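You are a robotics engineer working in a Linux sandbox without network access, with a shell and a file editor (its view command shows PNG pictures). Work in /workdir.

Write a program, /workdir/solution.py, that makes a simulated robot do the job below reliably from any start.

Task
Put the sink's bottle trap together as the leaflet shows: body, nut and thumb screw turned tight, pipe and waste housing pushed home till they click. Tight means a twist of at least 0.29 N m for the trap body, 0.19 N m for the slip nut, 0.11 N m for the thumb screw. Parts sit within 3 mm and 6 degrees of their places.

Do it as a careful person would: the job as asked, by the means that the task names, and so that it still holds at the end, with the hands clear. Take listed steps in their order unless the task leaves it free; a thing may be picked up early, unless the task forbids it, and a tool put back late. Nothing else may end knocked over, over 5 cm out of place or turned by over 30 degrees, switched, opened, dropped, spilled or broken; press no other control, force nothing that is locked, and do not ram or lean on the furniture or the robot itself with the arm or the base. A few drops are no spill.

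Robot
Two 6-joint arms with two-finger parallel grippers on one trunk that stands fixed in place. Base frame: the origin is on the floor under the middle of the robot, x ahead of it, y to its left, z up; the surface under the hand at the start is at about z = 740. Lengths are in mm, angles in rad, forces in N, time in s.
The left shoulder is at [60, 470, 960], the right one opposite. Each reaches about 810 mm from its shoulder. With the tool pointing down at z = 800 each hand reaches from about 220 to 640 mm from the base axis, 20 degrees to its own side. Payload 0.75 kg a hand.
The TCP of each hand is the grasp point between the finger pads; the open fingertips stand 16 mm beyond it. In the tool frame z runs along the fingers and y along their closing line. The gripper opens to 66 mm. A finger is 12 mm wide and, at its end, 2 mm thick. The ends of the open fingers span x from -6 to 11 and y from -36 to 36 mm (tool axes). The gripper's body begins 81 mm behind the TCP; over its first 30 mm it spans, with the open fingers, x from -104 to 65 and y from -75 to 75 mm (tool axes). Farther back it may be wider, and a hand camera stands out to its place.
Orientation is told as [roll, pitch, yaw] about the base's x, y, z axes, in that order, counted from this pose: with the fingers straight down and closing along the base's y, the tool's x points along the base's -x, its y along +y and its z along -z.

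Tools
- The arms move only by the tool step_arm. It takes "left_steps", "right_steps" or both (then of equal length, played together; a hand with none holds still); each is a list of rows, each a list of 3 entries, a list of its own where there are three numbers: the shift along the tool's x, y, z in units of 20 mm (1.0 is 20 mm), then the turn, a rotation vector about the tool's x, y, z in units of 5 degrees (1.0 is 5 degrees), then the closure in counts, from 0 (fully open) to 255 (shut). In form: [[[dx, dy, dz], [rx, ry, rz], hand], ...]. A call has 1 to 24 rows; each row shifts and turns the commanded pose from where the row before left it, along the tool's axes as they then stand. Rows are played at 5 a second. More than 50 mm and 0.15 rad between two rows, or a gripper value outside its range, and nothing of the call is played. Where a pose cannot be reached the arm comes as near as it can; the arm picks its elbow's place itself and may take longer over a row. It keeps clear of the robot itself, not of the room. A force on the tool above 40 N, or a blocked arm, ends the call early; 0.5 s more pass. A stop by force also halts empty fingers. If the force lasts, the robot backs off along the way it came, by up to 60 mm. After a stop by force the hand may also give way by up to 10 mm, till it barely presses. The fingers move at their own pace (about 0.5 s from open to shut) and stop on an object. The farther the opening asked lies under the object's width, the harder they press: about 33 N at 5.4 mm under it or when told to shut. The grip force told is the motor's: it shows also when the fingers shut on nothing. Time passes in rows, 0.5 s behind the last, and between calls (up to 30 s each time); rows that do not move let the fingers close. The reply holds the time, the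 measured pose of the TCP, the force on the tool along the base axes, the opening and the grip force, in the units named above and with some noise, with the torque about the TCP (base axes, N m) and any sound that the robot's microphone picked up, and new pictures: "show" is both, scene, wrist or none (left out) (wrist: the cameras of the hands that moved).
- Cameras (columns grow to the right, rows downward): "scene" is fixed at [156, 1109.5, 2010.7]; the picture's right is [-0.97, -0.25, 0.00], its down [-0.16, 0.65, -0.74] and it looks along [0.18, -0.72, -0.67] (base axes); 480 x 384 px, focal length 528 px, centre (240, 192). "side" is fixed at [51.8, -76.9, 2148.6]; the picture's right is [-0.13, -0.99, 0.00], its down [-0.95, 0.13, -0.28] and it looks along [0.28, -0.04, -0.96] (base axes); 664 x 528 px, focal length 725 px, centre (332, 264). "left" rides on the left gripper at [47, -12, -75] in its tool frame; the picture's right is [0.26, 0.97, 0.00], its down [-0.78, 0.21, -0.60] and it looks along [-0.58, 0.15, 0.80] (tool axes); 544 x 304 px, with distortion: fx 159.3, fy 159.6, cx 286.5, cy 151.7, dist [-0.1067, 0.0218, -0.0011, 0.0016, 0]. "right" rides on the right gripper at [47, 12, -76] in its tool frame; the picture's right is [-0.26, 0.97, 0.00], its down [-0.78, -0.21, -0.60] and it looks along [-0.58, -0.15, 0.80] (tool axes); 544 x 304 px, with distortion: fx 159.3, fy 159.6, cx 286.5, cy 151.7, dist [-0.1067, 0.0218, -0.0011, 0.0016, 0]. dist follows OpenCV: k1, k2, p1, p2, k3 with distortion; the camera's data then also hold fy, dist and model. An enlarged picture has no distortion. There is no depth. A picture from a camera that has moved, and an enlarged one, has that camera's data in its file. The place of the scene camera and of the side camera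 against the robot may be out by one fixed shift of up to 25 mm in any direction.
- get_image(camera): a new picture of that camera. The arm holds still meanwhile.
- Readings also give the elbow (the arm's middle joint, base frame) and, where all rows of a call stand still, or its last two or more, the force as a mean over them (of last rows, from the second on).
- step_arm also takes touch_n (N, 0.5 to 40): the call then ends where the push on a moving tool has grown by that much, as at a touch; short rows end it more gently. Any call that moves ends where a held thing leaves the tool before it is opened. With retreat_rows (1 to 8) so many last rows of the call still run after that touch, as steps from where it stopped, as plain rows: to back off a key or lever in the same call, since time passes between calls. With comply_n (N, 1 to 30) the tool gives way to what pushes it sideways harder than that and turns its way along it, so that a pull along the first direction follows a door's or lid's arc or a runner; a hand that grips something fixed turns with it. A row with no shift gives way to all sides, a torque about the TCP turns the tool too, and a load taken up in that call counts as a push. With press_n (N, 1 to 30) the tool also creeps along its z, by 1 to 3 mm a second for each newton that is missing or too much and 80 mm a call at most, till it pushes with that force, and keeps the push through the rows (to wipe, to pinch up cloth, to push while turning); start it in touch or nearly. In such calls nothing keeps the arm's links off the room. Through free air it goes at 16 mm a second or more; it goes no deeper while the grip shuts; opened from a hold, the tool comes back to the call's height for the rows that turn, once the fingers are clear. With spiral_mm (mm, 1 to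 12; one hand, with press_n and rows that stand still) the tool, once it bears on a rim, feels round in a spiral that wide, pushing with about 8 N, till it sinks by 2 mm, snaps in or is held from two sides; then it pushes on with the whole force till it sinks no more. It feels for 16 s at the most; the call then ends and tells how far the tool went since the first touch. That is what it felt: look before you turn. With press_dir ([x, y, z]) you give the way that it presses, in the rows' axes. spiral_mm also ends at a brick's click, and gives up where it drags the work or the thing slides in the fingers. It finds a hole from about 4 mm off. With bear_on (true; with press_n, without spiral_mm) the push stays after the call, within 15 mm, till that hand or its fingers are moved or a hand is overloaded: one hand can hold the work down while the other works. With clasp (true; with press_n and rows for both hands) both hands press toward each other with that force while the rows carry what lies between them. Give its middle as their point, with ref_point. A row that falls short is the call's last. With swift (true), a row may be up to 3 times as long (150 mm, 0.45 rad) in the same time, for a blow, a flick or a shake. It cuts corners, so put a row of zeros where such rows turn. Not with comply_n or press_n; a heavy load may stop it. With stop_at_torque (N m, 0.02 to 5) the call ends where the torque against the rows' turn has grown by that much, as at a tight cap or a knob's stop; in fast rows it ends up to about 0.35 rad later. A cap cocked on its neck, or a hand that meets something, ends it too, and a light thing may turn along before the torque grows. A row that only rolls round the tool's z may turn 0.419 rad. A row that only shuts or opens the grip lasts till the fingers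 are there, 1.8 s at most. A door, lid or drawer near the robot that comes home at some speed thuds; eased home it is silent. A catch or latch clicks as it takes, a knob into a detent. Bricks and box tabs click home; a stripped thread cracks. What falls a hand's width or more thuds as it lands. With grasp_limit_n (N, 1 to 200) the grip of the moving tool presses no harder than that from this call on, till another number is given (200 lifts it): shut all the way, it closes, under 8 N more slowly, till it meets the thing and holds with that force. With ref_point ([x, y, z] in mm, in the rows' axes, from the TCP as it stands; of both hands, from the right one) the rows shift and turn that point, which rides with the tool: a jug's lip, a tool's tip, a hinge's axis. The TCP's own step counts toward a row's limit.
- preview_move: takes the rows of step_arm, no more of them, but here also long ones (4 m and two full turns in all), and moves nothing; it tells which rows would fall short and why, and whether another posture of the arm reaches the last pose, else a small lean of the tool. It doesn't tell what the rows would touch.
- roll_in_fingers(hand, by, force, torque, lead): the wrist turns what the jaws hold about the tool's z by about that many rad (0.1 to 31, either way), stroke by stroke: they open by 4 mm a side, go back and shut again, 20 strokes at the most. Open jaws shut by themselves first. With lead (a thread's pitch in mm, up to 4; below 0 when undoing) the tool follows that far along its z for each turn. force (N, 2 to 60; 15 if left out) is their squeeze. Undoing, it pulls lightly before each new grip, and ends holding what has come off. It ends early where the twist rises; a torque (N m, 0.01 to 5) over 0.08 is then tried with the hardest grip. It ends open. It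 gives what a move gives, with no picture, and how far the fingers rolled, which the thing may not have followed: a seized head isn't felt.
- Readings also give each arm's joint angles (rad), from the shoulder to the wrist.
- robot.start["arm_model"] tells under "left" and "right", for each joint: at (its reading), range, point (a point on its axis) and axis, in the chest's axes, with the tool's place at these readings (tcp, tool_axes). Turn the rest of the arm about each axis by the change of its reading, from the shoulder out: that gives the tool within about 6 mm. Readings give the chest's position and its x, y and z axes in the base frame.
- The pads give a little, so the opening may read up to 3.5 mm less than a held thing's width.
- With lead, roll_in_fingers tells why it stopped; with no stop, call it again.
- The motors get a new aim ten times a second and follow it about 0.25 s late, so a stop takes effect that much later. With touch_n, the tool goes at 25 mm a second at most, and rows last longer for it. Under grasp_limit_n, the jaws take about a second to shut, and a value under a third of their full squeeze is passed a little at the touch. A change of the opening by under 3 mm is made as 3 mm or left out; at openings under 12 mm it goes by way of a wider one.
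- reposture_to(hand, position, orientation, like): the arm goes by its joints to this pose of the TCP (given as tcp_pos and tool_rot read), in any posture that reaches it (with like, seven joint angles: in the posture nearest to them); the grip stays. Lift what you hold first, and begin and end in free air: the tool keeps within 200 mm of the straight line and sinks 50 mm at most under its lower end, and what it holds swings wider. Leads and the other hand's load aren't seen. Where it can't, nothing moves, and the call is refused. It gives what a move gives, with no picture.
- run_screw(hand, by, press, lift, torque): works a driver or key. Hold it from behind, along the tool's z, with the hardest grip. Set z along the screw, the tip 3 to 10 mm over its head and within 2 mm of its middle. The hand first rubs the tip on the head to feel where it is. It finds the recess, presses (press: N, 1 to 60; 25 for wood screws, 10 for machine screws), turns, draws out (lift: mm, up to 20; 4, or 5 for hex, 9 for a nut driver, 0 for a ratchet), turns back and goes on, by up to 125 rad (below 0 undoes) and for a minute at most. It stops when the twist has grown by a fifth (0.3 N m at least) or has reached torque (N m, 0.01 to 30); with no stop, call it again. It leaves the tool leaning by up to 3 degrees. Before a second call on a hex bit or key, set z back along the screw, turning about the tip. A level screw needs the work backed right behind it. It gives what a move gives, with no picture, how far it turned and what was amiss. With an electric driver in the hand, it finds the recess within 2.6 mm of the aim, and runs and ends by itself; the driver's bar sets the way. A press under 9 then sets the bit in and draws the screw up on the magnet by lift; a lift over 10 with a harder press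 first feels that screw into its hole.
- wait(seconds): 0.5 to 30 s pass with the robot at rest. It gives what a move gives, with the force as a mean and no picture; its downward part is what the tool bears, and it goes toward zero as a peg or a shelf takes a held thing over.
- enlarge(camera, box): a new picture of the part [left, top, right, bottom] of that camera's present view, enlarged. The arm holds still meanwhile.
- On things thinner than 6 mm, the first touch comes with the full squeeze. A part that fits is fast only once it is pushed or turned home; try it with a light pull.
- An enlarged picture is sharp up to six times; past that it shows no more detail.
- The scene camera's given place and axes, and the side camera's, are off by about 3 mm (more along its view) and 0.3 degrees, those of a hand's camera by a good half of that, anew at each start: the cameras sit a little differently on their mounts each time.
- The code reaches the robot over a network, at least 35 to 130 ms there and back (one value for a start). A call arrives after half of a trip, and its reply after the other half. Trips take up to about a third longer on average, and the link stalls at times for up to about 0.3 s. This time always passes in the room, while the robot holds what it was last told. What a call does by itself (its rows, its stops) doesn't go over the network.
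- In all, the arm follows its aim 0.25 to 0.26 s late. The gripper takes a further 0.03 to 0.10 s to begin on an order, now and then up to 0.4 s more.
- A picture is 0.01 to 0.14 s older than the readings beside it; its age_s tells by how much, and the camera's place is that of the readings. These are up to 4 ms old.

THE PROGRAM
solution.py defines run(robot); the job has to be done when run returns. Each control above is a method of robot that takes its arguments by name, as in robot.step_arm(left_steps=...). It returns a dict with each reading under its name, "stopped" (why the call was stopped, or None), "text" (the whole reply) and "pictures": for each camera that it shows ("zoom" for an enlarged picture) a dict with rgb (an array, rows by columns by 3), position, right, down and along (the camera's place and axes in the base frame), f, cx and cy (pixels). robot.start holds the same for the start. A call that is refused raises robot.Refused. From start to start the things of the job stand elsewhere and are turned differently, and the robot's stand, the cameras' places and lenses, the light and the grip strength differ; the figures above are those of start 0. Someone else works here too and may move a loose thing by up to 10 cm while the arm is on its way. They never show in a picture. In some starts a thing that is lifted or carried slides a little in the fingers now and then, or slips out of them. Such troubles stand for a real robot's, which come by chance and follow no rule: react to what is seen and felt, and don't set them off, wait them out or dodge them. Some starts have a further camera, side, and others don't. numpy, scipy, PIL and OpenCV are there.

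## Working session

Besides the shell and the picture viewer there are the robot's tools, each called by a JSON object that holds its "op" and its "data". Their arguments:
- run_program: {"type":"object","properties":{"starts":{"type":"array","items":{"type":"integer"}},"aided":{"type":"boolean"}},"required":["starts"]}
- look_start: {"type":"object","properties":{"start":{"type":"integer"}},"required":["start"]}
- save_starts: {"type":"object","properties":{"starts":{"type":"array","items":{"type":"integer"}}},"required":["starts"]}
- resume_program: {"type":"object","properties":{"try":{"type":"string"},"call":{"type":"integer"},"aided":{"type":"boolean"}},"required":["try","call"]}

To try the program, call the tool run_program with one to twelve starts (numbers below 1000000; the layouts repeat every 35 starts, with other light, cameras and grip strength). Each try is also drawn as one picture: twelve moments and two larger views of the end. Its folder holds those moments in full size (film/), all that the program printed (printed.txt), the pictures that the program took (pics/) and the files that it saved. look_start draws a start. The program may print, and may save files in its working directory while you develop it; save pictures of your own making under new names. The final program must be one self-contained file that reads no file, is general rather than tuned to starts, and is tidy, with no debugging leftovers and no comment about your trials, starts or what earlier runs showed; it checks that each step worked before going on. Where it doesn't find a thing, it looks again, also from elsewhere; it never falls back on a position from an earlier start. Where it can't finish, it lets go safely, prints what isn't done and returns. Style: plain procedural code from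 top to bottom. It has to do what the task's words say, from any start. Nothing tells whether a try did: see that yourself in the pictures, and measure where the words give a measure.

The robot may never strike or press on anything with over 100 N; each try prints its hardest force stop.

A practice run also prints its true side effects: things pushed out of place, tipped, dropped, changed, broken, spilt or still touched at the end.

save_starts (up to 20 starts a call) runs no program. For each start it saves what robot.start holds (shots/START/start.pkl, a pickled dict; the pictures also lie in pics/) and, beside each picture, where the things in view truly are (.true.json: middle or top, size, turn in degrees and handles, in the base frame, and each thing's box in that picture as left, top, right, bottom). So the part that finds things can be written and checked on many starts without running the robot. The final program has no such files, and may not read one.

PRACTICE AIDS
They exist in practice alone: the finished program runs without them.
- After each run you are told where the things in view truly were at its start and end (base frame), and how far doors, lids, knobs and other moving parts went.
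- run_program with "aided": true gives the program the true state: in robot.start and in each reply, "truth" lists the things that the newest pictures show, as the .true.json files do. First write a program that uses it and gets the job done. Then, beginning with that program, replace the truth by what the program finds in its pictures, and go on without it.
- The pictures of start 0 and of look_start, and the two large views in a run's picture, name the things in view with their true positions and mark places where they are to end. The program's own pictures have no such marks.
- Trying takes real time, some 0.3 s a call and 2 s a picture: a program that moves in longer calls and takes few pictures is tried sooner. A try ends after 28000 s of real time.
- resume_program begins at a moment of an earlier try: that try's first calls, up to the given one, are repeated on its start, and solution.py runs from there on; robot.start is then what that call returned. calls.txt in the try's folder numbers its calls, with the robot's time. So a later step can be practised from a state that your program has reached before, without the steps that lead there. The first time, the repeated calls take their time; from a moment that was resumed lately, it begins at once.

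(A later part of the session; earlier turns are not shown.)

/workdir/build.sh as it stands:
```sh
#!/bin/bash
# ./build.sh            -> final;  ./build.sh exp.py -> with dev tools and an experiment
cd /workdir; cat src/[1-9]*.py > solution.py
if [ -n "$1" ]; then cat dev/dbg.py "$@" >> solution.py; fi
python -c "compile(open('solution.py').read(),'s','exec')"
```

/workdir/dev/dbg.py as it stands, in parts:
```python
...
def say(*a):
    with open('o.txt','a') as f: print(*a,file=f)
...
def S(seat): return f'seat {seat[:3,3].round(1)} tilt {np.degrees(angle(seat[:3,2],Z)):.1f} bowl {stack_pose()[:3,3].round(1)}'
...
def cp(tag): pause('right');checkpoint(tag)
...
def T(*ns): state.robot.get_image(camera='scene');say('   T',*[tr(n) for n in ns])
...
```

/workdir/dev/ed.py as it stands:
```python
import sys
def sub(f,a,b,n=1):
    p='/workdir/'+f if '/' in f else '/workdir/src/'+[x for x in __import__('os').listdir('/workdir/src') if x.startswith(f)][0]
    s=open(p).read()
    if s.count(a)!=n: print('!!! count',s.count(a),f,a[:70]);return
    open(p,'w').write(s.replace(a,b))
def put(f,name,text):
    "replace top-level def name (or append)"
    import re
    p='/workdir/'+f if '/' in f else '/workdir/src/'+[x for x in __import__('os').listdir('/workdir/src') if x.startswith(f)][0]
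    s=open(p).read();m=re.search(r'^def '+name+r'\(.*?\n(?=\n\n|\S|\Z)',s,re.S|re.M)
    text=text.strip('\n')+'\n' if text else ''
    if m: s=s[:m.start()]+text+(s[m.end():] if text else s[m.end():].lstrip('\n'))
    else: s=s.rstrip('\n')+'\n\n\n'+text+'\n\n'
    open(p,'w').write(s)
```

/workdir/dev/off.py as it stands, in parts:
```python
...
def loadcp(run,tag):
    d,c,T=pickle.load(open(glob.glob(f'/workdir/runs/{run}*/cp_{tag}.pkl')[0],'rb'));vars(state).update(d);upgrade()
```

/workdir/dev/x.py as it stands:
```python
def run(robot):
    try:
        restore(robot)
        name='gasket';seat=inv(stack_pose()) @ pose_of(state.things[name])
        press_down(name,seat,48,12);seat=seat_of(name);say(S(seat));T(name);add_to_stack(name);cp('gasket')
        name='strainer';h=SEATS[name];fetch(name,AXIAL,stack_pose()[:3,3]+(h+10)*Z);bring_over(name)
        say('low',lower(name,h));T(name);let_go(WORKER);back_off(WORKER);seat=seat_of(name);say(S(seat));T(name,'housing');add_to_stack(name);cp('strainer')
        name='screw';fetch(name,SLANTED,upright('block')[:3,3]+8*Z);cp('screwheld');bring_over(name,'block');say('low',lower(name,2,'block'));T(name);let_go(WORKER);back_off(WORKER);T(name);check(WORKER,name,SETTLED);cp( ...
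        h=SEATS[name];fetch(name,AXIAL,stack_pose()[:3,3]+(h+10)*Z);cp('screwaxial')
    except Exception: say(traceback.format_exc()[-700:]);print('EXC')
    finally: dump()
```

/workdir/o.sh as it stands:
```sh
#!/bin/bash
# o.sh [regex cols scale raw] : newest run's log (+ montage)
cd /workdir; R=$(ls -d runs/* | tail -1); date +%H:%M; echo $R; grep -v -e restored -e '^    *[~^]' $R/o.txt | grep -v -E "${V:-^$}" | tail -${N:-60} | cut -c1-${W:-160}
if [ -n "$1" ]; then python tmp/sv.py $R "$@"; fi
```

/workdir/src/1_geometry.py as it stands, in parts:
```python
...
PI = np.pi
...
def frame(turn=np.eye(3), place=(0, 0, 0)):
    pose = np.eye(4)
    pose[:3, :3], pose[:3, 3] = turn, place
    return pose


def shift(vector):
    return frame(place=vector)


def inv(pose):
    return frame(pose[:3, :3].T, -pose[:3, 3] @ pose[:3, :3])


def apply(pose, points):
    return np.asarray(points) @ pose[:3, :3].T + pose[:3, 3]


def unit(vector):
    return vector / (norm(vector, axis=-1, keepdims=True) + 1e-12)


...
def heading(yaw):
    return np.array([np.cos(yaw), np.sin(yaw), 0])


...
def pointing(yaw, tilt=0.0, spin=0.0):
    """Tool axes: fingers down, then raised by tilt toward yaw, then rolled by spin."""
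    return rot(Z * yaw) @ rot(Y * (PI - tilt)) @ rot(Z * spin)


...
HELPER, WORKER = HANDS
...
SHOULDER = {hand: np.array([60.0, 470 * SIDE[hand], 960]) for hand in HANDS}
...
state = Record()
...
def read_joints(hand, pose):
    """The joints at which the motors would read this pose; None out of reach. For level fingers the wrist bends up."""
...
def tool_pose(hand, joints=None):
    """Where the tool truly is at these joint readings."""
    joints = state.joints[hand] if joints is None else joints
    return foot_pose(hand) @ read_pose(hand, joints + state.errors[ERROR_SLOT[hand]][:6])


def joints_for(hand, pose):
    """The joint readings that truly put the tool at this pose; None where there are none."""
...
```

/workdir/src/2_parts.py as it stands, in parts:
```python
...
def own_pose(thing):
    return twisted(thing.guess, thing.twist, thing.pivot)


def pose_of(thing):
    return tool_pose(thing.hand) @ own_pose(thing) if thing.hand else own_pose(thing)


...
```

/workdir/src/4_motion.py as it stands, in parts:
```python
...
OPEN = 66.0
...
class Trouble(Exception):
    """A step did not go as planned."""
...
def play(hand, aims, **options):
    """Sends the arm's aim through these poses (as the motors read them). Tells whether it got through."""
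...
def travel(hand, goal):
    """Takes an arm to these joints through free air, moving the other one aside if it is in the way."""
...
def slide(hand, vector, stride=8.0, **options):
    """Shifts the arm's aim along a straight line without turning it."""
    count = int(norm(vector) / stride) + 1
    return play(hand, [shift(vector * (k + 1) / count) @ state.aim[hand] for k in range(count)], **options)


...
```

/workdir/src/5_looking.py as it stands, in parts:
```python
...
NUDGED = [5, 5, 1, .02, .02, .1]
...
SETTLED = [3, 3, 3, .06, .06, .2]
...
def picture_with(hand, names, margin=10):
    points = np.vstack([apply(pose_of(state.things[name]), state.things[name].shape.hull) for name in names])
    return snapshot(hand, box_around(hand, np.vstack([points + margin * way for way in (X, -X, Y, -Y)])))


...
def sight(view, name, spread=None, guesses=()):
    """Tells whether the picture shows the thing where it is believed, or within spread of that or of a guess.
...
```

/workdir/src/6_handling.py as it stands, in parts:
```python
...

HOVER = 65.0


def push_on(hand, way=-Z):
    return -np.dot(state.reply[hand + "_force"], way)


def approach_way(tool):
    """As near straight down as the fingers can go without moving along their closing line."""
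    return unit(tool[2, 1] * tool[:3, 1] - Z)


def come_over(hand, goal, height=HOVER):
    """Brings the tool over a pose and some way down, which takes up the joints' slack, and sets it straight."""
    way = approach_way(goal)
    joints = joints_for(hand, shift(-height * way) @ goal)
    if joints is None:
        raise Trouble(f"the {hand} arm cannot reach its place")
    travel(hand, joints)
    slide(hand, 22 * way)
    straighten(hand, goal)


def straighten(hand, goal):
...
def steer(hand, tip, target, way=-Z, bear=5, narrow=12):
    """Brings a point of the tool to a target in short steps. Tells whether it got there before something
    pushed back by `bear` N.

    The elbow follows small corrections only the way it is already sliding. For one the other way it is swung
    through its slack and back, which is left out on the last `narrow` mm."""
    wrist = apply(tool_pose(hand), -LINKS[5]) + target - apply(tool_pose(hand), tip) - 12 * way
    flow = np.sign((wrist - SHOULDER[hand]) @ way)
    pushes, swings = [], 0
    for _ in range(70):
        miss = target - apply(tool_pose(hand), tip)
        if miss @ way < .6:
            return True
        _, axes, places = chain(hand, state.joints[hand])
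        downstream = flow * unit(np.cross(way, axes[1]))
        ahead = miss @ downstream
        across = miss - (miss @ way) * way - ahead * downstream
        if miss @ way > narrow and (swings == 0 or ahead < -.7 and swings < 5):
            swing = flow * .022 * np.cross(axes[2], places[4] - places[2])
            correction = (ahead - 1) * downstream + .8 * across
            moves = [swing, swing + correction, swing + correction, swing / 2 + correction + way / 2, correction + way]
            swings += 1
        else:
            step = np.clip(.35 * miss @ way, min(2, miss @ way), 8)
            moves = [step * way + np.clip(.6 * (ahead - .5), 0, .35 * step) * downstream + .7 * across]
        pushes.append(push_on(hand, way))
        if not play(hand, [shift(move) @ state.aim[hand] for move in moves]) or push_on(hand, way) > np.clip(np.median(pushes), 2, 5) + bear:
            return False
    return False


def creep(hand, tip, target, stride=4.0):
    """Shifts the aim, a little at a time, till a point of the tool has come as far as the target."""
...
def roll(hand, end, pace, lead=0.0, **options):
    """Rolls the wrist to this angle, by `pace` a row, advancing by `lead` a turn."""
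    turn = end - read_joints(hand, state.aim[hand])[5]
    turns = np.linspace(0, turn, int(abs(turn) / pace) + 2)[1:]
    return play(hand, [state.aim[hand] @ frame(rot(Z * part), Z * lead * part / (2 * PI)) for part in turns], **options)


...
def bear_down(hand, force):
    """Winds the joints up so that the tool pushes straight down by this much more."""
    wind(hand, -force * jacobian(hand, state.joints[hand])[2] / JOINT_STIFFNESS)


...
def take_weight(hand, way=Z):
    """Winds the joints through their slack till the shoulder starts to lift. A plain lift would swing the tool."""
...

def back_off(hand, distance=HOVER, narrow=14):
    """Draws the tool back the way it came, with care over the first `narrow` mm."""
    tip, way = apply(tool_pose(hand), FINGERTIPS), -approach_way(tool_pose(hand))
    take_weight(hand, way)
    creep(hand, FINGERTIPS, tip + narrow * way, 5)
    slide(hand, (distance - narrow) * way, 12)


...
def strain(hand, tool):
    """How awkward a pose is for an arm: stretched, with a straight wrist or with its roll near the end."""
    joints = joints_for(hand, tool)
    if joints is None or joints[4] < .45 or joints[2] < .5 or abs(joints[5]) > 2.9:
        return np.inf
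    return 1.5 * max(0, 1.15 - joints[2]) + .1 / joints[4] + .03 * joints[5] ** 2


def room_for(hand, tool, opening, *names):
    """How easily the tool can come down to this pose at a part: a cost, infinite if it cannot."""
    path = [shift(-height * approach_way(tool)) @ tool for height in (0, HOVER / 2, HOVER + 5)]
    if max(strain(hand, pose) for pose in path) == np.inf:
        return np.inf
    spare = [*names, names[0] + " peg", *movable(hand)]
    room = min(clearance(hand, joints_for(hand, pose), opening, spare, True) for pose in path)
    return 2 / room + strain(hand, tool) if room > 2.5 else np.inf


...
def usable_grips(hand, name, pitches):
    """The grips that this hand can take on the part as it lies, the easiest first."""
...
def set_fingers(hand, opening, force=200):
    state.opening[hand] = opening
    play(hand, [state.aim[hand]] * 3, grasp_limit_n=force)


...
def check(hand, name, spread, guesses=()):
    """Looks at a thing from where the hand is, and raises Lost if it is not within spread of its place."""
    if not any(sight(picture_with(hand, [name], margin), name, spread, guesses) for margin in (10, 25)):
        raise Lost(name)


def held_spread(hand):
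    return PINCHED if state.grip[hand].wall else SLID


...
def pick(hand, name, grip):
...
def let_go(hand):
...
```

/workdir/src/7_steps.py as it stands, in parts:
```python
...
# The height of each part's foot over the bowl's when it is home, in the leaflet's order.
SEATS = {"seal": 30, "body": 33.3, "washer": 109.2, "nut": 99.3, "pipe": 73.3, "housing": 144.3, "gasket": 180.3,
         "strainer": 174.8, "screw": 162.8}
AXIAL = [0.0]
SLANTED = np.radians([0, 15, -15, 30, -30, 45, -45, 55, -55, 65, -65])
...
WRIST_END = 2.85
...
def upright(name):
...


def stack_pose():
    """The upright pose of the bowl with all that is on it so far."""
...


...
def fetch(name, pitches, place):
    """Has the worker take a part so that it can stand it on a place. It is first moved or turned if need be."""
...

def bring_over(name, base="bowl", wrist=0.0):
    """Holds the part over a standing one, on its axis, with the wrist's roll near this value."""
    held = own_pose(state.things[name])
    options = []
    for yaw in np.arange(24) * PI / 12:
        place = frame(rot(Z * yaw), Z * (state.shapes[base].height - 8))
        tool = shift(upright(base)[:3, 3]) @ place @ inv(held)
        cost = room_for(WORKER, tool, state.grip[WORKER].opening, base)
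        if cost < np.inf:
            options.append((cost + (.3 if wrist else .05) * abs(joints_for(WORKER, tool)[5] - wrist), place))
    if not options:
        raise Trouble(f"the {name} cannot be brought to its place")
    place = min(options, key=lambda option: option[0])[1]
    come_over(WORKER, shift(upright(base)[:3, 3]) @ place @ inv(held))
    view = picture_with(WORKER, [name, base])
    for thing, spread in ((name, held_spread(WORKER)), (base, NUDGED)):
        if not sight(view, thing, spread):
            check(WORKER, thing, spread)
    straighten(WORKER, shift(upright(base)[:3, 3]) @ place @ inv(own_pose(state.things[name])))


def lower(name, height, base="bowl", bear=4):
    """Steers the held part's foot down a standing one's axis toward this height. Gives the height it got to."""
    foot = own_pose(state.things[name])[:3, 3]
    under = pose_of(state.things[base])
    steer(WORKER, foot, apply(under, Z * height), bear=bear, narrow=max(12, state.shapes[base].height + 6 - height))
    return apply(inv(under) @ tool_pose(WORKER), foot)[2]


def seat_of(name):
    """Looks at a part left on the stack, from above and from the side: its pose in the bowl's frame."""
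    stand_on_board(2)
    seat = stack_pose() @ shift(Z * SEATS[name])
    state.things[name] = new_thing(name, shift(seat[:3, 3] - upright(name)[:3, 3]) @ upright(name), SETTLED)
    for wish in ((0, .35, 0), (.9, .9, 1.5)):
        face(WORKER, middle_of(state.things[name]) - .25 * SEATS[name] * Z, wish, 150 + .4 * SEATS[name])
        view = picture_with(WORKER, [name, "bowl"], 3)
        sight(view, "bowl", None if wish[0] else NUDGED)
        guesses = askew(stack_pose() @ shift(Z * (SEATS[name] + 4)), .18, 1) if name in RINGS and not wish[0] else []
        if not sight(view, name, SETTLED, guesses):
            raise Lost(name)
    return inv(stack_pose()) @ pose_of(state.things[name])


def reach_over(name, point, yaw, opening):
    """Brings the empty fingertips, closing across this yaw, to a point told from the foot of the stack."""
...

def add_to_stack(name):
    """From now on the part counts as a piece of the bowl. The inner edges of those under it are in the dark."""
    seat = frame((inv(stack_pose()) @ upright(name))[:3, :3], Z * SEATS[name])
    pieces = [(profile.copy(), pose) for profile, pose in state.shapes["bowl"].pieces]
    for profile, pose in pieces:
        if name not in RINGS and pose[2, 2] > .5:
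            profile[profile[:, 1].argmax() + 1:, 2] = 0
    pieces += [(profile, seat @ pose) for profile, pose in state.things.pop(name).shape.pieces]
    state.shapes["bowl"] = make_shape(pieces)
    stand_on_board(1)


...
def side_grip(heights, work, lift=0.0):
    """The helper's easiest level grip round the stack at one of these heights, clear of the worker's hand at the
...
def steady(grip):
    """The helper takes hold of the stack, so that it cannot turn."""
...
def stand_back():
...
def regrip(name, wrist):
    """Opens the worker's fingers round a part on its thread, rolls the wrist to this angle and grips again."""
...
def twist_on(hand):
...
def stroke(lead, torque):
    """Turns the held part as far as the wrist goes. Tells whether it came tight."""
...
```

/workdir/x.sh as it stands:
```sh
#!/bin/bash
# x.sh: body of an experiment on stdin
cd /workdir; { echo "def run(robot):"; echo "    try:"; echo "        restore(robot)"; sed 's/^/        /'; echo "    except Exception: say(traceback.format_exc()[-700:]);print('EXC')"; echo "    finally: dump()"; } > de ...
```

View /workdir/tmp/m1.png

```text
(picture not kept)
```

```bash
cd /workdir; python tmp/sv.py runs/069_start0 '1220' 1 2.4 raw; sed -i 's/| cut -c1-${W:-160}/| grep -v -E "${V:-^$}" | tail -${N:-60} | cut -c1-${W:-160}/' o.sh; cat > tmp/t1.py <<'E'
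exec(open('/workdir/dev/off.py').read())
loadcp('069','gasket')
for z in (940,960,980,1000,1020,1040,1060):
    print(z,[None if (q:=joints_for(WORKER,frame(pointing(1.06),np.r_[(SHOULDER[WORKER]+r*heading(1.06))[:2],z]))) is None else (float(q[2].round(2)),float(q[4].round(2))) for r in (350,400,450,480,510,537)])
E
export OMP_NUM_THREADS=1; timeout 500 python tmp/t1.py
```

```text
940 [(1.91, 1.17), (1.7, 1.22), (1.47, 1.3), (1.3, 1.36), (1.11, 1.44), (0.9, 1.53)]
960 [(1.87, 1.23), (1.66, 1.28), (1.42, 1.36), (1.26, 1.42), (1.06, 1.5), (0.84, 1.59)]
980 [(1.82, 1.3), (1.62, 1.35), (1.38, 1.42), (1.2, 1.48), (1.0, 1.56), (0.76, 1.67)]
1000 [(1.77, 1.36), (1.57, 1.41), (1.32, 1.48), (1.14, 1.55), (0.93, 1.63), (0.65, 1.75)]
1020 [(1.72, 1.43), (1.51, 1.47), (1.26, 1.55), (1.08, 1.61), (0.84, 1.71), (0.51, 1.85)]
1040 [(1.66, 1.5), (1.45, 1.54), (1.19, 1.62), (1.0, 1.68), (0.74, 1.79), None]
1060 [(1.59, 1.56), (1.38, 1.61), (1.11, 1.69), (0.91, 1.76), (0.6, 1.89), None]
```

View /workdir/tmp/m1.png

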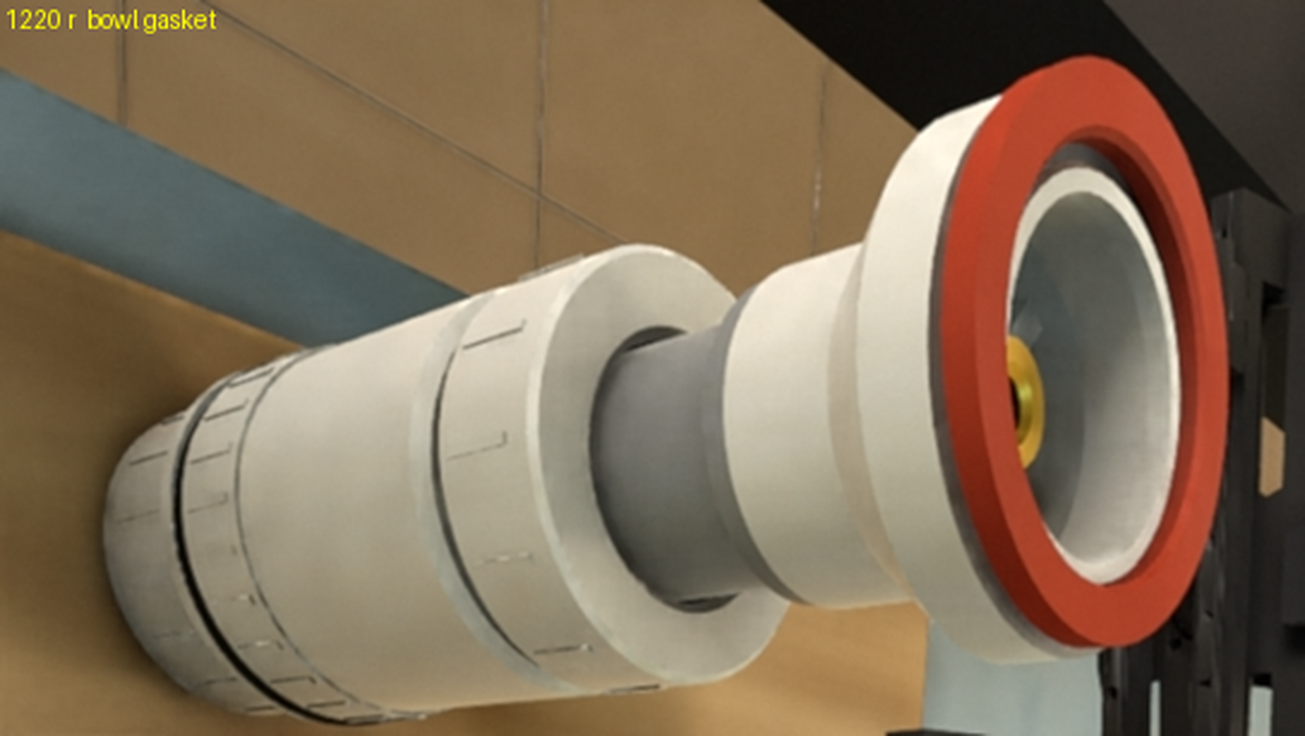

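```bash
cd /workdir; cat > tmp/e.py <<'E'
import sys; sys.path.insert(0,'/workdir/dev')
from ed import *
put('6','come_over','''def hover_height(hand, goal):
    """How high over a pose the tool can wait without stretching the arm."""
    way = approach_way(goal)
    return next((height for height in (HOVER, 55, 45) if strain(hand, shift(-height * way) @ goal) < 1), LOW_HOVER)


def come_over(hand, goal):
    """Brings the tool over a pose and some way down, which takes up the joints' slack, and sets it straight."""
    way, height = approach_way(goal), hover_height(hand, goal)
    joints = joints_for(hand, shift(-height * way) @ goal)
    if joints is None:
        raise Trouble(f"the {hand} arm cannot reach its place")
    travel(hand, joints)
    slide(hand, .55 * (height - 25) * way)
    straighten(hand, goal)
''')
sub('6','HOVER = 65.0\n','HOVER, LOW_HOVER = 65.0, 38.0\n')
sub('6','for height in (0, HOVER / 2, HOVER + 5)]','for height in (0, 20, LOW_HOVER + 4)]')
sub('6','''def back_off(hand, distance=HOVER, narrow=14):''','''def back_off(hand, distance=None, narrow=14):''')
sub('6','''    take_weight(hand, way)
    creep(''','''    distance = distance or hover_height(hand, tool_pose(hand))
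    take_weight(hand, way)
    creep(''')
sub('7','def add_to_stack(','''def centre(name, seat):
    """Shuts the fingers lightly round a part and the equally wide rim under it, along the line on which it is off."""
    offset = stack_pose()[:3, :3] @ seat[:3, 3]
    reach_over(name, Z * (SEATS[name] - 5), np.arctan2(offset[1], offset[0]) + PI / 2, OPEN)
    set_fingers(WORKER, 50, 3)
    set_fingers(WORKER, OPEN)
    back_off(WORKER)


def add_to_stack(''')
E
python tmp/e.py;  ./x.sh <<'E'
seat=frame(np.eye(3),[1.1,-.7,180]);centre('gasket',seat);T('gasket','housing')
name='strainer';h=SEATS[name];fetch(name,AXIAL,stack_pose()[:3,3]+(h+10)*Z);bring_over(name)
say('low',lower(name,h));T(name);let_go(WORKER);back_off(WORKER);seat=seat_of(name);say(S(seat));T(name,'gasket');add_to_stack(name);cp('strainer')
name='screw';fetch(name,SLANTED,upright('block')[:3,3]+8*Z);cp('screwheld');bring_over(name,'block');say('low',lower(name,2,'block'));T(name);let_go(WORKER);back_off(WORKER);T(name);check(WORKER,name,SETTLED);cp('screwblock')
h=SEATS[name];pick(WORKER,name,usable_grips(WORKER,name,AXIAL)[0]);cp('screwaxial')
E
```

```text
(no output)
```

{"op": "resume_program", "data": {"try": "069_start0", "call": 1222, "aided": true}}

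```text
start 0: the program ran to its end; ended at 1713 s after 164 calls; force stops 0; side effects: tp screw is still touched; picture: runs/070_start0/film.png
truly, at the start (base frame, mm): trap bowl middle [441.0, -137.0, 773.0], turned -108.0 degrees; bowl seal middle [396.0, -16.0, 763.0], turned -90.0 degrees; pipe washer middle [396.0, 74.0, 765.0], turned -90.0 degrees; waste gasket middle [397.0, -276.0, 764.0], turned -90.0 degrees; waste strainer middle [350.0, -445.0, 758.0], turned -138.0 degrees; trap body middle [540.0, -26.0, 777.0], turned 26.0 degrees; slip nut middle [563.0, 165.0, 761.0], turned 123.0 degrees; inlet pipe middle [547.0, -156.0, 770.0], turned 149.0 degrees; waste housing middle [552.0, -381.0, 771.0], turned 104.0 degrees; thumb screw middle [532.0, -473.0, 764.0], turned -20.0 degrees; trap board middle [456.0, -146.0, 754.0], turned -90.0 degrees
truly, at the end (base frame, mm): trap bowl middle [321.0, 1.0, 773.0], turned -161.0 degrees; bowl seal middle [322.0, 1.0, 783.0], turned -75.0 degrees; waste gasket middle [321.0, 1.0, 936.0], turned 1.0 degrees; waste strainer middle [321.0, 1.0, 934.0], turned -77.0 degrees; trap body middle [318.0, 12.0, 824.0], turned 107.0 degrees; slip nut middle [321.0, 1.0, 861.0], turned -55.0 degrees; inlet pipe middle [321.0, 1.0, 868.0], turned -160.0 degrees; waste housing middle [321.0, 1.0, 916.0], turned 143.0 degrees; thumb screw middle [447.0, -463.0, 837.0], turned -30.0 degrees; trap board middle [450.0, -152.0, 754.0], turned -89.0 degrees
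```

```bash
cd /workdir; V='steer.*ok|back_off' N=40 W=170 ./o.sh 'strainer bowl|bowl strainer|screw' 4 0.55
```

```text
14:30
runs/070_start0
#1226 r sight ok s0.63 h1.00 x0 s0.63 h1.00 x0 bowl at [319.   -0.1 752.2] tilt 0.2
   T gasket [321.0, 1.0, 936.0] yaw 1.0 tilt 0 z [934.0, 938.0] housing [321.0, 1.0, 916.0] yaw 143.0 tilt 0 z [896.0, 935.0]
#1241 PICK strainer right w 58 wall 0 tilt 0 slant 0.00 cost 0.24
#1245 r sight ok new s0.26 h0.96 x1 s0.84 h1.00 x2 strainer at [ 345.7 -453.1  751.7] tilt 0.4
#1253 r sight ok s0.83 h1.00 x1 s0.83 h1.00 x0 strainer at [ 345.7 -453.   751.5] tilt 0.4
#1269 r sight ok s0.84 h0.94 x1 s0.84 h0.94 x1 strainer at [ 343.2 -452.9  814.8] tilt 0.9 in hand [ 1.4 -0.6 21. ] axis [ -0.2  -0.4 -57.3]
   width 57.0 29.6
#1274 r sight ok s0.82 h0.94 x0 s0.82 h0.95 x0 strainer at [318.2  -0.5 954.4] tilt 0.2 in hand [ 1.4 -0.7 21.1] axis [ -0.2  -0.4 -57.3]
#1274 r sight ok s0.76 h0.56 x3 s0.76 h0.56 x1 bowl at [319.   -0.3 752.6] tilt 0.1
low 174.19473271748515
   T strainer [319.0, 0.0, 934.0] yaw -77.0 tilt 1 z [928.0, 940.0]
#1293 r sight ok s0.69 h0.71 x3 s0.69 h0.71 x2 bowl at [319.   -0.2 753.3] tilt 0.0
#1293 r sight ok s0.82 h0.89 x0 s0.82 h0.89 x0 strainer at [318.7   0.4 926.3] tilt 0.8
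#1295 r sight ok s0.62 h0.90 x1 bowl at [319.2  -0.3 753.3] tilt 0.1
#1295 r sight ok s0.83 h0.72 x2 s0.83 h0.70 x0 strainer at [318.6   0.1 927.2] tilt 0.4
seat [  0.2  -0.8 173.9] tilt 0.4 bowl [319.2  -0.3 753.3]
   T strainer [321.0, 1.0, 934.0] yaw -77.0 tilt 0 z [928.0, 940.0] gasket [321.0, 1.0, 936.0] yaw 1.0 tilt 0 z [934.0, 938.0]
== checkpoint strainer call 1297 t 1622.1
#1297 PICK screw right w 24 wall 0 tilt 35 slant -0.00 cost 0.84
#1302 r sight ok new s0.31 h1.00 x8 s0.75 h0.86 x3 screw at [ 526.3 -483.4  764.7] tilt 89.8
#1310 r sight ok s0.71 h1.00 x1 s0.71 h1.00 x0 screw at [ 526.5 -482.9  765.1] tilt 89.8
#1327 r sight ok s0.71 h0.53 x1 s0.71 h0.53 x1 screw at [ 522.9 -484.5  826.7] tilt 90.6 in hand [-22.9  -0.9  25.8] axis [ 47.    0.6 -32.7]
   width 22.0 30.0
== checkpoint screwheld call 1328 t 1655.9
#1331 r sight ok s0.80 h0.52 x0 s0.80 h0.52 x0 screw at [ 443.7 -456.7  804.8] tilt 0.6 in hand [-23.1  -0.9  26.1] axis [ 47.    0.6 -32.7]
#1331 r sight ok s0.80 h0.55 x5 s0.80 h0.55 x5 block at [ 442.6 -463.7  753.2] tilt 0.0
low 2.5498369408359736
   T screw [446.0, -462.0, 773.0] yaw -29.0 tilt 1 z [755.0, 792.0]
   T screw [446.0, -462.0, 772.0] yaw -29.0 tilt 0 z [754.0, 791.0]
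#1354 r sight ok s0.74 h1.00 x0 s0.74 h1.00 x0 screw at [ 443.9 -464.1  755. ] tilt 0.8
== checkpoint screwblock call 1355 t 1682.4
#1355 PICK screw right w 24 wall 0 tilt 1 slant -0.00 cost 0.31
#1360 r sight ok s0.81 h1.00 x2 s0.81 h1.00 x1 screw at [ 443.3 -463.8  753.6] tilt 0.2
#1368 r sight ok s0.81 h1.00 x0 s0.81 h1.00 x0 screw at [ 443.3 -463.7  753.7] tilt 0.2
#1385 r sight ok s0.83 h0.49 x1 s0.83 h0.49 x1 screw at [ 443.9 -464.6  817.9] tilt 0.5 in hand [ 1.4 -0.2 39.9] axis [ -0.6  -0.9 -57.3]
   width 22.2 30.1
== checkpoint screwaxial call 1386 t 1713.0
```

View /workdir/tmp/m1.png

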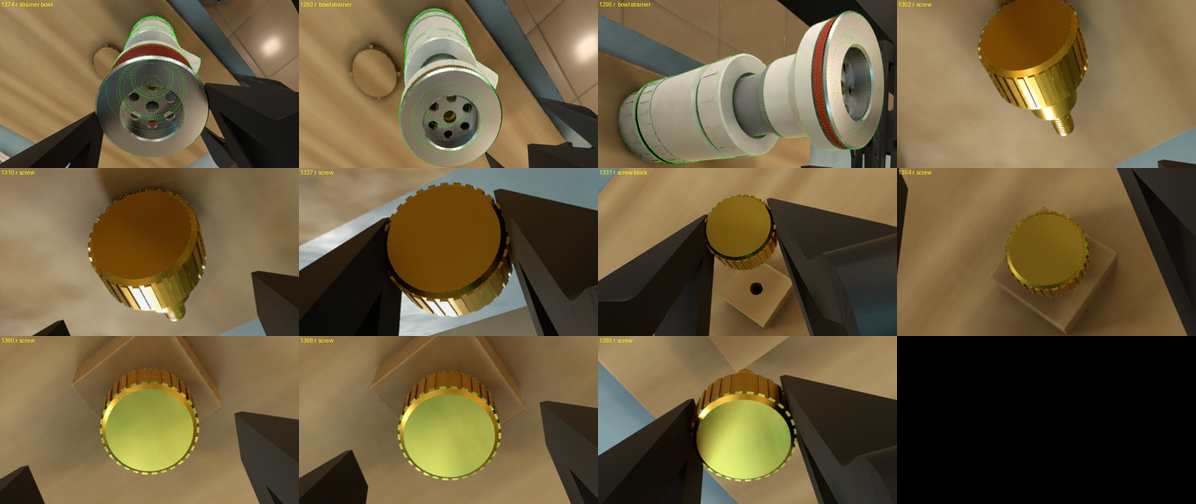

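```bash
cd /workdir; sed -i 's/"gasket": 180.3/"gasket": 181.6/; s/"strainer": 174.8, "screw": 162.8/"strainer": 176, "screw": 164/' src/7_steps.py;  ./x.sh <<'E'
name='screw';lead=1.5;g=side_grip([149],204);say(g.tool[:3,2],g.cost)
steady(g);bring_over(name,wrist=-2.6);say('low',lower(name,164));T(name,'strainer');cp('screwlow')
bear_down(WORKER, 10 - push_on(WORKER));roll(WORKER, WRIST_END, .14, lead);bear_down(WORKER, -push_on(WORKER));T(name,'housing')
for k in range(10):
    regrip(name,-WRIST_END);ok=stroke(lead,.11);T(name,'housing')
    if ok: break
cp('screwtight')
for k in range(8):
    roll(WORKER,read_joints(WORKER,state.aim[WORKER])[5]+.03,.07);say(round(state.joints[WORKER][5],2),twist_on(WORKER),state.width[WORKER])
T(name,'housing','body')
let_go(WORKER);back_off(WORKER);stand_back();say(S(seat_of(name)))
E
```

```text
(no output)
```

{"op": "resume_program", "data": {"try": "070_start0", "call": 1386, "aided": true}}

```text
start 0: the program ran to its end; ended at 1795 s after 48 calls; force stops 0; side effects: tp cup is still touched; picture: runs/071_start0/film.png
truly, at the start (base frame, mm): trap bowl middle [441.0, -137.0, 773.0], turned -108.0 degrees; bowl seal middle [396.0, -16.0, 763.0], turned -90.0 degrees; pipe washer middle [396.0, 74.0, 765.0], turned -90.0 degrees; waste gasket middle [397.0, -276.0, 764.0], turned -90.0 degrees; waste strainer middle [350.0, -445.0, 758.0], turned -138.0 degrees; trap body middle [540.0, -26.0, 777.0], turned 26.0 degrees; slip nut middle [563.0, 165.0, 761.0], turned 123.0 degrees; inlet pipe middle [547.0, -156.0, 770.0], turned 149.0 degrees; waste housing middle [552.0, -381.0, 771.0], turned 104.0 degrees; thumb screw middle [532.0, -473.0, 764.0], turned -20.0 degrees; trap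 board middle [456.0, -146.0, 754.0], turned -90.0 degrees
truly, at the end (base frame, mm): trap bowl middle [323.0, 0.0, 773.0], turned -161.0 degrees; bowl seal middle [324.0, 0.0, 783.0], turned -75.0 degrees; waste gasket middle [323.0, 0.0, 935.0], turned 1.0 degrees; waste strainer middle [322.0, 0.0, 932.0], turned -75.0 degrees; trap body middle [319.0, 12.0, 824.0], turned 107.0 degrees; slip nut middle [323.0, 0.0, 861.0], turned -55.0 degrees; inlet pipe middle [323.0, 0.0, 868.0], turned -160.0 degrees; waste housing middle [323.0, 0.0, 916.0], turned 143.0 degrees; thumb screw middle [314.0, -2.0, 940.0], turned -23.0 degrees; trap board middle [450.0, -152.0, 754.0], turned -89.0 degrees
EXC
```

```bash
cd /workdir; V='back_off' N=60 W=170 ./o.sh 'screw' 4 0.55
```

```text
14:45
runs/071_start0
[ 0.48 -0.88 -0.  ] 1.544105259170665
#1389 l sight ok s0.77 h0.61 x2 s0.77 h0.61 x1 bowl at [318.5   1.1 752.6] tilt 0.1
#1393 l sight ok s0.77 h0.61 x0 s0.77 h0.61 x0 bowl at [318.4   1.4 752.6] tilt 0.1
#1408 r sight ok s0.82 h0.51 x1 s0.82 h0.51 x0 screw at [316.9  -0.6 944.2] tilt 0.1 in hand [ 1.6 -0.2 39.2] axis [ -0.4  -0.8 -57.3]
#1408 r sight ok s0.75 h0.77 x1 s0.75 h0.77 x0 bowl at [319.8  -1.3 753.3] tilt 0.2
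#1412 r steer 4 steps HIT rad 0.3 tan 2.2 z 11.2 F [5.6, 12.6, 6.7] reach 536
low 175.2461843464336
   T screw [319.0, 0.0, 947.0] yaw -165.0 tilt 1 z [929.0, 966.0] strainer [322.0, 1.0, 933.0] yaw -77.0 tilt 2 z [926.0, 940.0]
== checkpoint screwlow call 1414 t 1749.5
   T screw [321.0, -4.0, 947.0] yaw -115.0 tilt 1 z [928.0, 966.0] housing [322.0, 1.0, 916.0] yaw 143.0 tilt 0 z [896.0, 935.0]
#1423 r sight ok s0.78 h1.00 x1 s0.78 h1.00 x0 screw at [318.8  -4.5 927.6] tilt 1.2
#1423 r steer 0 steps ok rad 1.1 tan -0.3 z 0.4 F [4.1, 6.9, 1.1] reach 532
#1429 stroke False drag 0.06 -1.18:0.08 0.49:0.09 2.16:0.09 2.65:0.08 w 22.5
   T screw [323.0, -4.0, 950.0] yaw -71.0 tilt 2 z [931.0, 969.0] housing [323.0, 0.0, 916.0] yaw 143.0 tilt 0 z [896.0, 935.0]
#1433 r sight FAIL s0.49 h0.94 x23 s0.49 h0.97 x13 screw at [321.1  -2.6 930.5] tilt 2.8
#1434 r sight FAIL s0.50 h0.97 x16 s0.61 h1.00 x28 screw at [321.1  -2.6 930.5] tilt 2.8
Traceback (most recent call last):
  File "solution.py", line 1947, in run
    regrip(name,-WRIST_END);ok=stroke(lead,.11);T(name,'housing')
  File "solution.py", line 1750, in regrip
    check(WORKER, name, SETTLED)
  File "solution.py", line 1400, in check
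    raise Lost(name)
<run_path>.Lost: the screw is not where it was
```

View /workdir/tmp/m1.png

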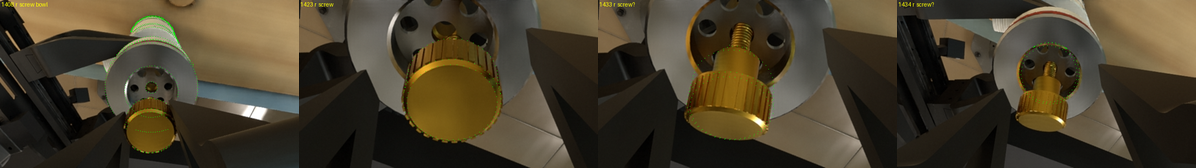

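```bash
cd /workdir; sed -n '/^140[3-9]/p;/^141[0-9]/p' runs/071_start0/moves.txt | cut -c1-110; sed -n '/^133[0-9]/p;/^134[0-4]/p' runs/070_start0/moves.txt | cut -c1-110
```

```text
1403  r 24 r513.3 t416.2 z967.0 F -14 -0 -3.5 Mz -0.08 w 22.2 30.4 q6 -1.68 lag -304 -146 403 -18 -254 859 
1404  r 11 r534.5 t584.2 z1007.3 F -17 -0 -7.2 Mz -0.08 w 22.2 29.8 q6 -2.53 lag -2 5 -2 -12 10 8 
1405  r 1 r536.4 t584.5 z996.6 F 12 0 2.7 Mz -0.02 w 22.2 30.1 q6 -2.53 lag -1 16 -10 -11 8 8 
1406  r 3 r536.1 t587.1 z986.2 F 19 1 4.1 Mz -0.1 w 22.2 30.1 q6 -2.54 lag -1 23 2 -15 -1 8 
1407  r 3 r535.7 t588.4 z983.5 F 15 1 1.6 Mz -0.09 w 22.2 30.5 q6 -2.54 lag 1 23 1 -17 2 8 
1409  r 1 r535.7 t588.9 z974.7 F 19 0 3.2 Mz -0.1 w 22.2 30.4 q6 -2.55 lag 4 25 0 -15 3 9 
1410  r 1 r534.4 t588.8 z968.5 F 18 -0 1.9 Mz -0.07 w 22.2 30.4 q6 -2.55 lag 7 19 10 -15 -3 8 
1411  r 1 r534.2 t588.6 z968.3 F 15 0 4.6 Mz -0.09 w 22.2 30.5 q6 -2.55 lag 10 13 6 -14 0 9 
1412  r 1 r534.7 t588.2 z967.7 F 14 1 6.7 Mz -0.07 w 22.2 30.4 q6 -2.56 lag 12 11 -1 -13 5 7 
1414  r 1 r534.7 t588.0 z967.7 F 14 1 3.9 Mz -0.09 w 22.2 29.9 q6 -2.56 lag 12 10 0 -12 3 7 
1415  r 1 r534.4 t588.0 z967.4 F 13 1 9.2 Mz -0.07 w 22.2 30.1 q6 -2.56 lag 12 -10 8 -12 -11 1 
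1416  r 24 r531.8 t585.1 z967.6 F -12 -0 1.1 Mz 0.13 w 22.2 30.2 q6 0.76 lag 7 -10 2 -15 8 -2088 
1417  r 15 r533.4 t584.6 z967.3 F -4 -0 2.5 Mz 0.12 w 22.2 30.5 q6 2.84 lag 6 -10 3 -13 -1 -6 
1418  r 1 r532.6 t584.4 z967.4 F 7 -0 7.4 Mz 0.09 w 22.2 30.4 q6 2.85 lag 6 -5 7 -13 3 -3 
1330  r 3 r390.1 t11.1 z839.2 F -1 2 2.1 Mz -0.02 w 22.0 30.6 q6 0.44 lag 2 -6 2 7 0 -1 
1332  r 3 r387.9 t4.3 z834.6 F -5 3 2.1 Mz -0.13 w 22.0 30.6 q6 0.43 lag 6 -8 11 7 -8 -2 
1333  r 5 r386.4 t1.6 z831.6 F -10 3 1.3 Mz 0.0 w 22.0 30.2 q6 0.42 lag 5 -5 15 5 -8 -12 
1334  r 1 r388.0 t1.1 z824.9 F -10 2 1.9 Mz 0.07 w 22.0 30.0 q6 0.42 lag 4 -5 11 6 -2 -8 
1335  r 1 r388.0 t1.6 z816.9 F -10 3 2.6 Mz -0.01 w 22.0 30.6 q6 0.42 lag 4 -6 14 6 -3 -3 
1336  r 1 r388.2 t1.4 z808.4 F -10 2 2.8 Mz -0.07 w 22.0 29.7 q6 0.41 lag 3 -4 14 6 -3 -5 
1337  r 1 r389.6 t1.1 z801.2 F -9 3 3.0 Mz -0.09 w 22.0 30.2 q6 0.41 lag 3 -2 9 7 -3 -3 
1338  r 1 r389.6 t1.1 z797.7 F -11 2 3.0 Mz -0.01 w 22.0 30.3 q6 0.41 lag 2 -4 11 7 -2 -2 
1339  r 1 r389.5 t1.5 z794.5 F -9 2 2.6 Mz -0.05 w 22.0 30.4 q6 0.41 lag 2 -4 12 7 -3 -2 
1340  r 1 r389.6 t1.5 z793.5 F -8 2 3.3 Mz -0.03 w 22.0 30.5 q6 0.41 lag 2 -7 14 8 -4 -2 
1341  r 1 r389.2 t1.3 z791.2 F -10 3 4.6 Mz -0.07 w 22.0 30.6 q6 0.40 lag 2 -6 13 7 -3 -2 
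1342  r 1 r389.7 t1.2 z789.6 F -9 3 2.1 Mz -0.05 w 22.0 29.6 q6 0.40 lag 2 -6 11 7 -1 -1 
1344  r 3 r390.1 t0.8 z788.5 F -11 3 2.5 Mz -0.04 w 42.0 0.0 q6 0.40 lag 2 0 5 8 2 -1 grasp_limit_n=200 
```

```bash
cd /workdir; cat > tmp/e.py <<'E'
import sys; sys.path.insert(0,'/workdir/dev')
from ed import *
sub('6','    pushes, swings = [], 0\n','    pushes, swings, waits = [], 0, 0\n')
sub('6','''            swings += 1
        else:
''','''            swings += 1
        elif norm(across) > .8 and miss @ way < narrow + 6 and waits < 10:
            moves, waits = [min(1.5, norm(across)) * unit(across)], waits + 1
        else:
''')
sub('6','''        if not play(hand, [shift(move) @ state.aim[hand] for move in moves]) or push_on(hand, way) > np.clip(np.median(pushes), 2, 5) + bear:
''','''        went = play(hand, [shift(move) @ state.aim[hand] for move in moves])
        if not went or push_on(hand, way) > np.clip(np.median(pushes), 2, 5) + bear:
''')
sub('7','''    view = picture_with(WORKER, [name, base])
    for thing, spread in ((name, held_spread(WORKER)), (base, NUDGED)):
        if not sight(view, thing, spread):
            check(WORKER, thing, spread)
''','    sight_both(name, base)\n')
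sub('7','def bring_over(','''def sight_both(name, base):
    """Looks at the held part and the one under it. Gives the place of the first one's foot on the second."""
    view = picture_with(WORKER, [name, base])
    for thing, spread in ((name, held_spread(WORKER)), (base, NUDGED)):
        if not sight(view, thing, spread):
            check(WORKER, thing, spread)
    return foot_on(name, base)


def foot_on(name, base):
    return (inv(pose_of(state.things[base])) @ pose_of(state.things[name]))[:3, 3]


def bring_over(''')
put('7','lower','''def lower(name, height, base="bowl", bear=4):
    """Steers the held part's foot down a standing one's axis toward this height."""
    steer(WORKER, own_pose(state.things[name])[:3, 3], apply(pose_of(state.things[base]), Z * height), bear=bear,
          narrow=max(12, state.shapes[base].height + 6 - height))


def insert(name, height, inside, base="bowl"):
    """Lowers the held part toward a height. While it stands higher than `inside` or askew, it feels for the hole."""
    lower(name, height, base)
    for feel in [0 * X] * 2 + [1.4 * heading(turn * PI / 2) for turn in range(4)]:
        foot = foot_on(name, base)
        if foot[2] > inside - 3 or norm(foot[:2]) > 1.3:
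            foot = sight_both(name, base)
        if foot[2] < inside - 3 or foot[2] < inside and norm(foot[:2]) < 1.3:
            return
        tip, target = own_pose(state.things[name])[:3, 3], apply(pose_of(state.things[base]), feel + foot[2] * Z)
        bear_down(WORKER, 4 - push_on(WORKER))
        creep(WORKER, tip, target, 1.5, Z)
        steer(WORKER, tip, apply(tool_pose(WORKER), tip) - (foot_on(name, base)[2] - height) * Z, bear=4, narrow=50)
    back_off(WORKER)
    raise Trouble(f"the {name} does not go in")
''')
put('6','creep','''def creep(hand, tip, target, stride=4.0, free=0 * Z):
    """Shifts the aim, a little at a time, till a point of the tool has come as far as the target.
    Along the free direction the point may go as it likes."""
    way = unit(target - apply(tool_pose(hand), tip))
    for _ in range(20):
        miss = target - apply(tool_pose(hand), tip)
        miss -= (miss @ free) * free
        step = .8 * (miss - (miss @ way) * way) + np.clip(miss @ way, 1, stride) * way
        if miss @ way < .5 or not slide(hand, step, 20):
            return
''')
E
python tmp/e.py;  ./x.sh <<'E'
name='screw';lead=1.5
insert(name,164,174.5);say(foot_on(name,'bowl'));T(name,'strainer');cp('screwlow')
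bear_down(WORKER, 10 - push_on(WORKER));roll(WORKER, WRIST_END, .14, lead);bear_down(WORKER, -push_on(WORKER));T(name,'housing');say(sight_both(name,'bowl'))
for k in range(10):
    regrip(name,-WRIST_END);ok=stroke(lead,.11);T(name,'housing')
    if ok: break
cp('screwtight')
for k in range(8):
    roll(WORKER,read_joints(WORKER,state.aim[WORKER])[5]+.03,.07);say(round(state.joints[WORKER][5],2),twist_on(WORKER),state.width[WORKER])
T(name,'housing','body')
let_go(WORKER);back_off(WORKER);stand_back();say(S(seat_of(name)))
E
```

```text
(no output)
```

{"op": "resume_program", "data": {"try": "071_start0", "call": 1414, "aided": true}}

```text
start 0: the program ran to its end; ended at 2031 s after 153 calls; force stops 0; side effects: none; picture: runs/072_start0/film.png
truly, at the start (base frame, mm): trap bowl middle [441.0, -137.0, 773.0], turned -108.0 degrees; bowl seal middle [396.0, -16.0, 763.0], turned -90.0 degrees; pipe washer middle [396.0, 74.0, 765.0], turned -90.0 degrees; waste gasket middle [397.0, -276.0, 764.0], turned -90.0 degrees; waste strainer middle [350.0, -445.0, 758.0], turned -138.0 degrees; trap body middle [540.0, -26.0, 777.0], turned 26.0 degrees; slip nut middle [563.0, 165.0, 761.0], turned 123.0 degrees; inlet pipe middle [547.0, -156.0, 770.0], turned 149.0 degrees; waste housing middle [552.0, -381.0, 771.0], turned 104.0 degrees; thumb screw middle [532.0, -473.0, 764.0], turned -20.0 degrees; trap board middle [456.0, -146.0, 754.0], turned -90.0 degrees
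truly, at the end (base frame, mm): trap bowl middle [321.0, 9.0, 773.0], turned -172.0 degrees; bowl seal middle [322.0, 9.0, 783.0], turned -86.0 degrees; pipe washer middle [322.0, 8.0, 864.0], turned 50.0 degrees; waste gasket middle [321.0, 9.0, 934.0], turned -10.0 degrees; waste strainer middle [321.0, 9.0, 932.0], turned -87.0 degrees; trap body middle [320.0, 20.0, 824.0], turned 96.0 degrees; slip nut middle [321.0, 9.0, 861.0], turned -65.0 degrees; inlet pipe middle [321.0, 9.0, 868.0], turned -171.0 degrees; waste housing middle [321.0, 9.0, 916.0], turned 133.0 degrees; thumb screw middle [321.0, 9.0, 933.0], turned 155.0 degrees; trap board middle [450.0, -152.0, 754.0], turned -89.0 degrees
```

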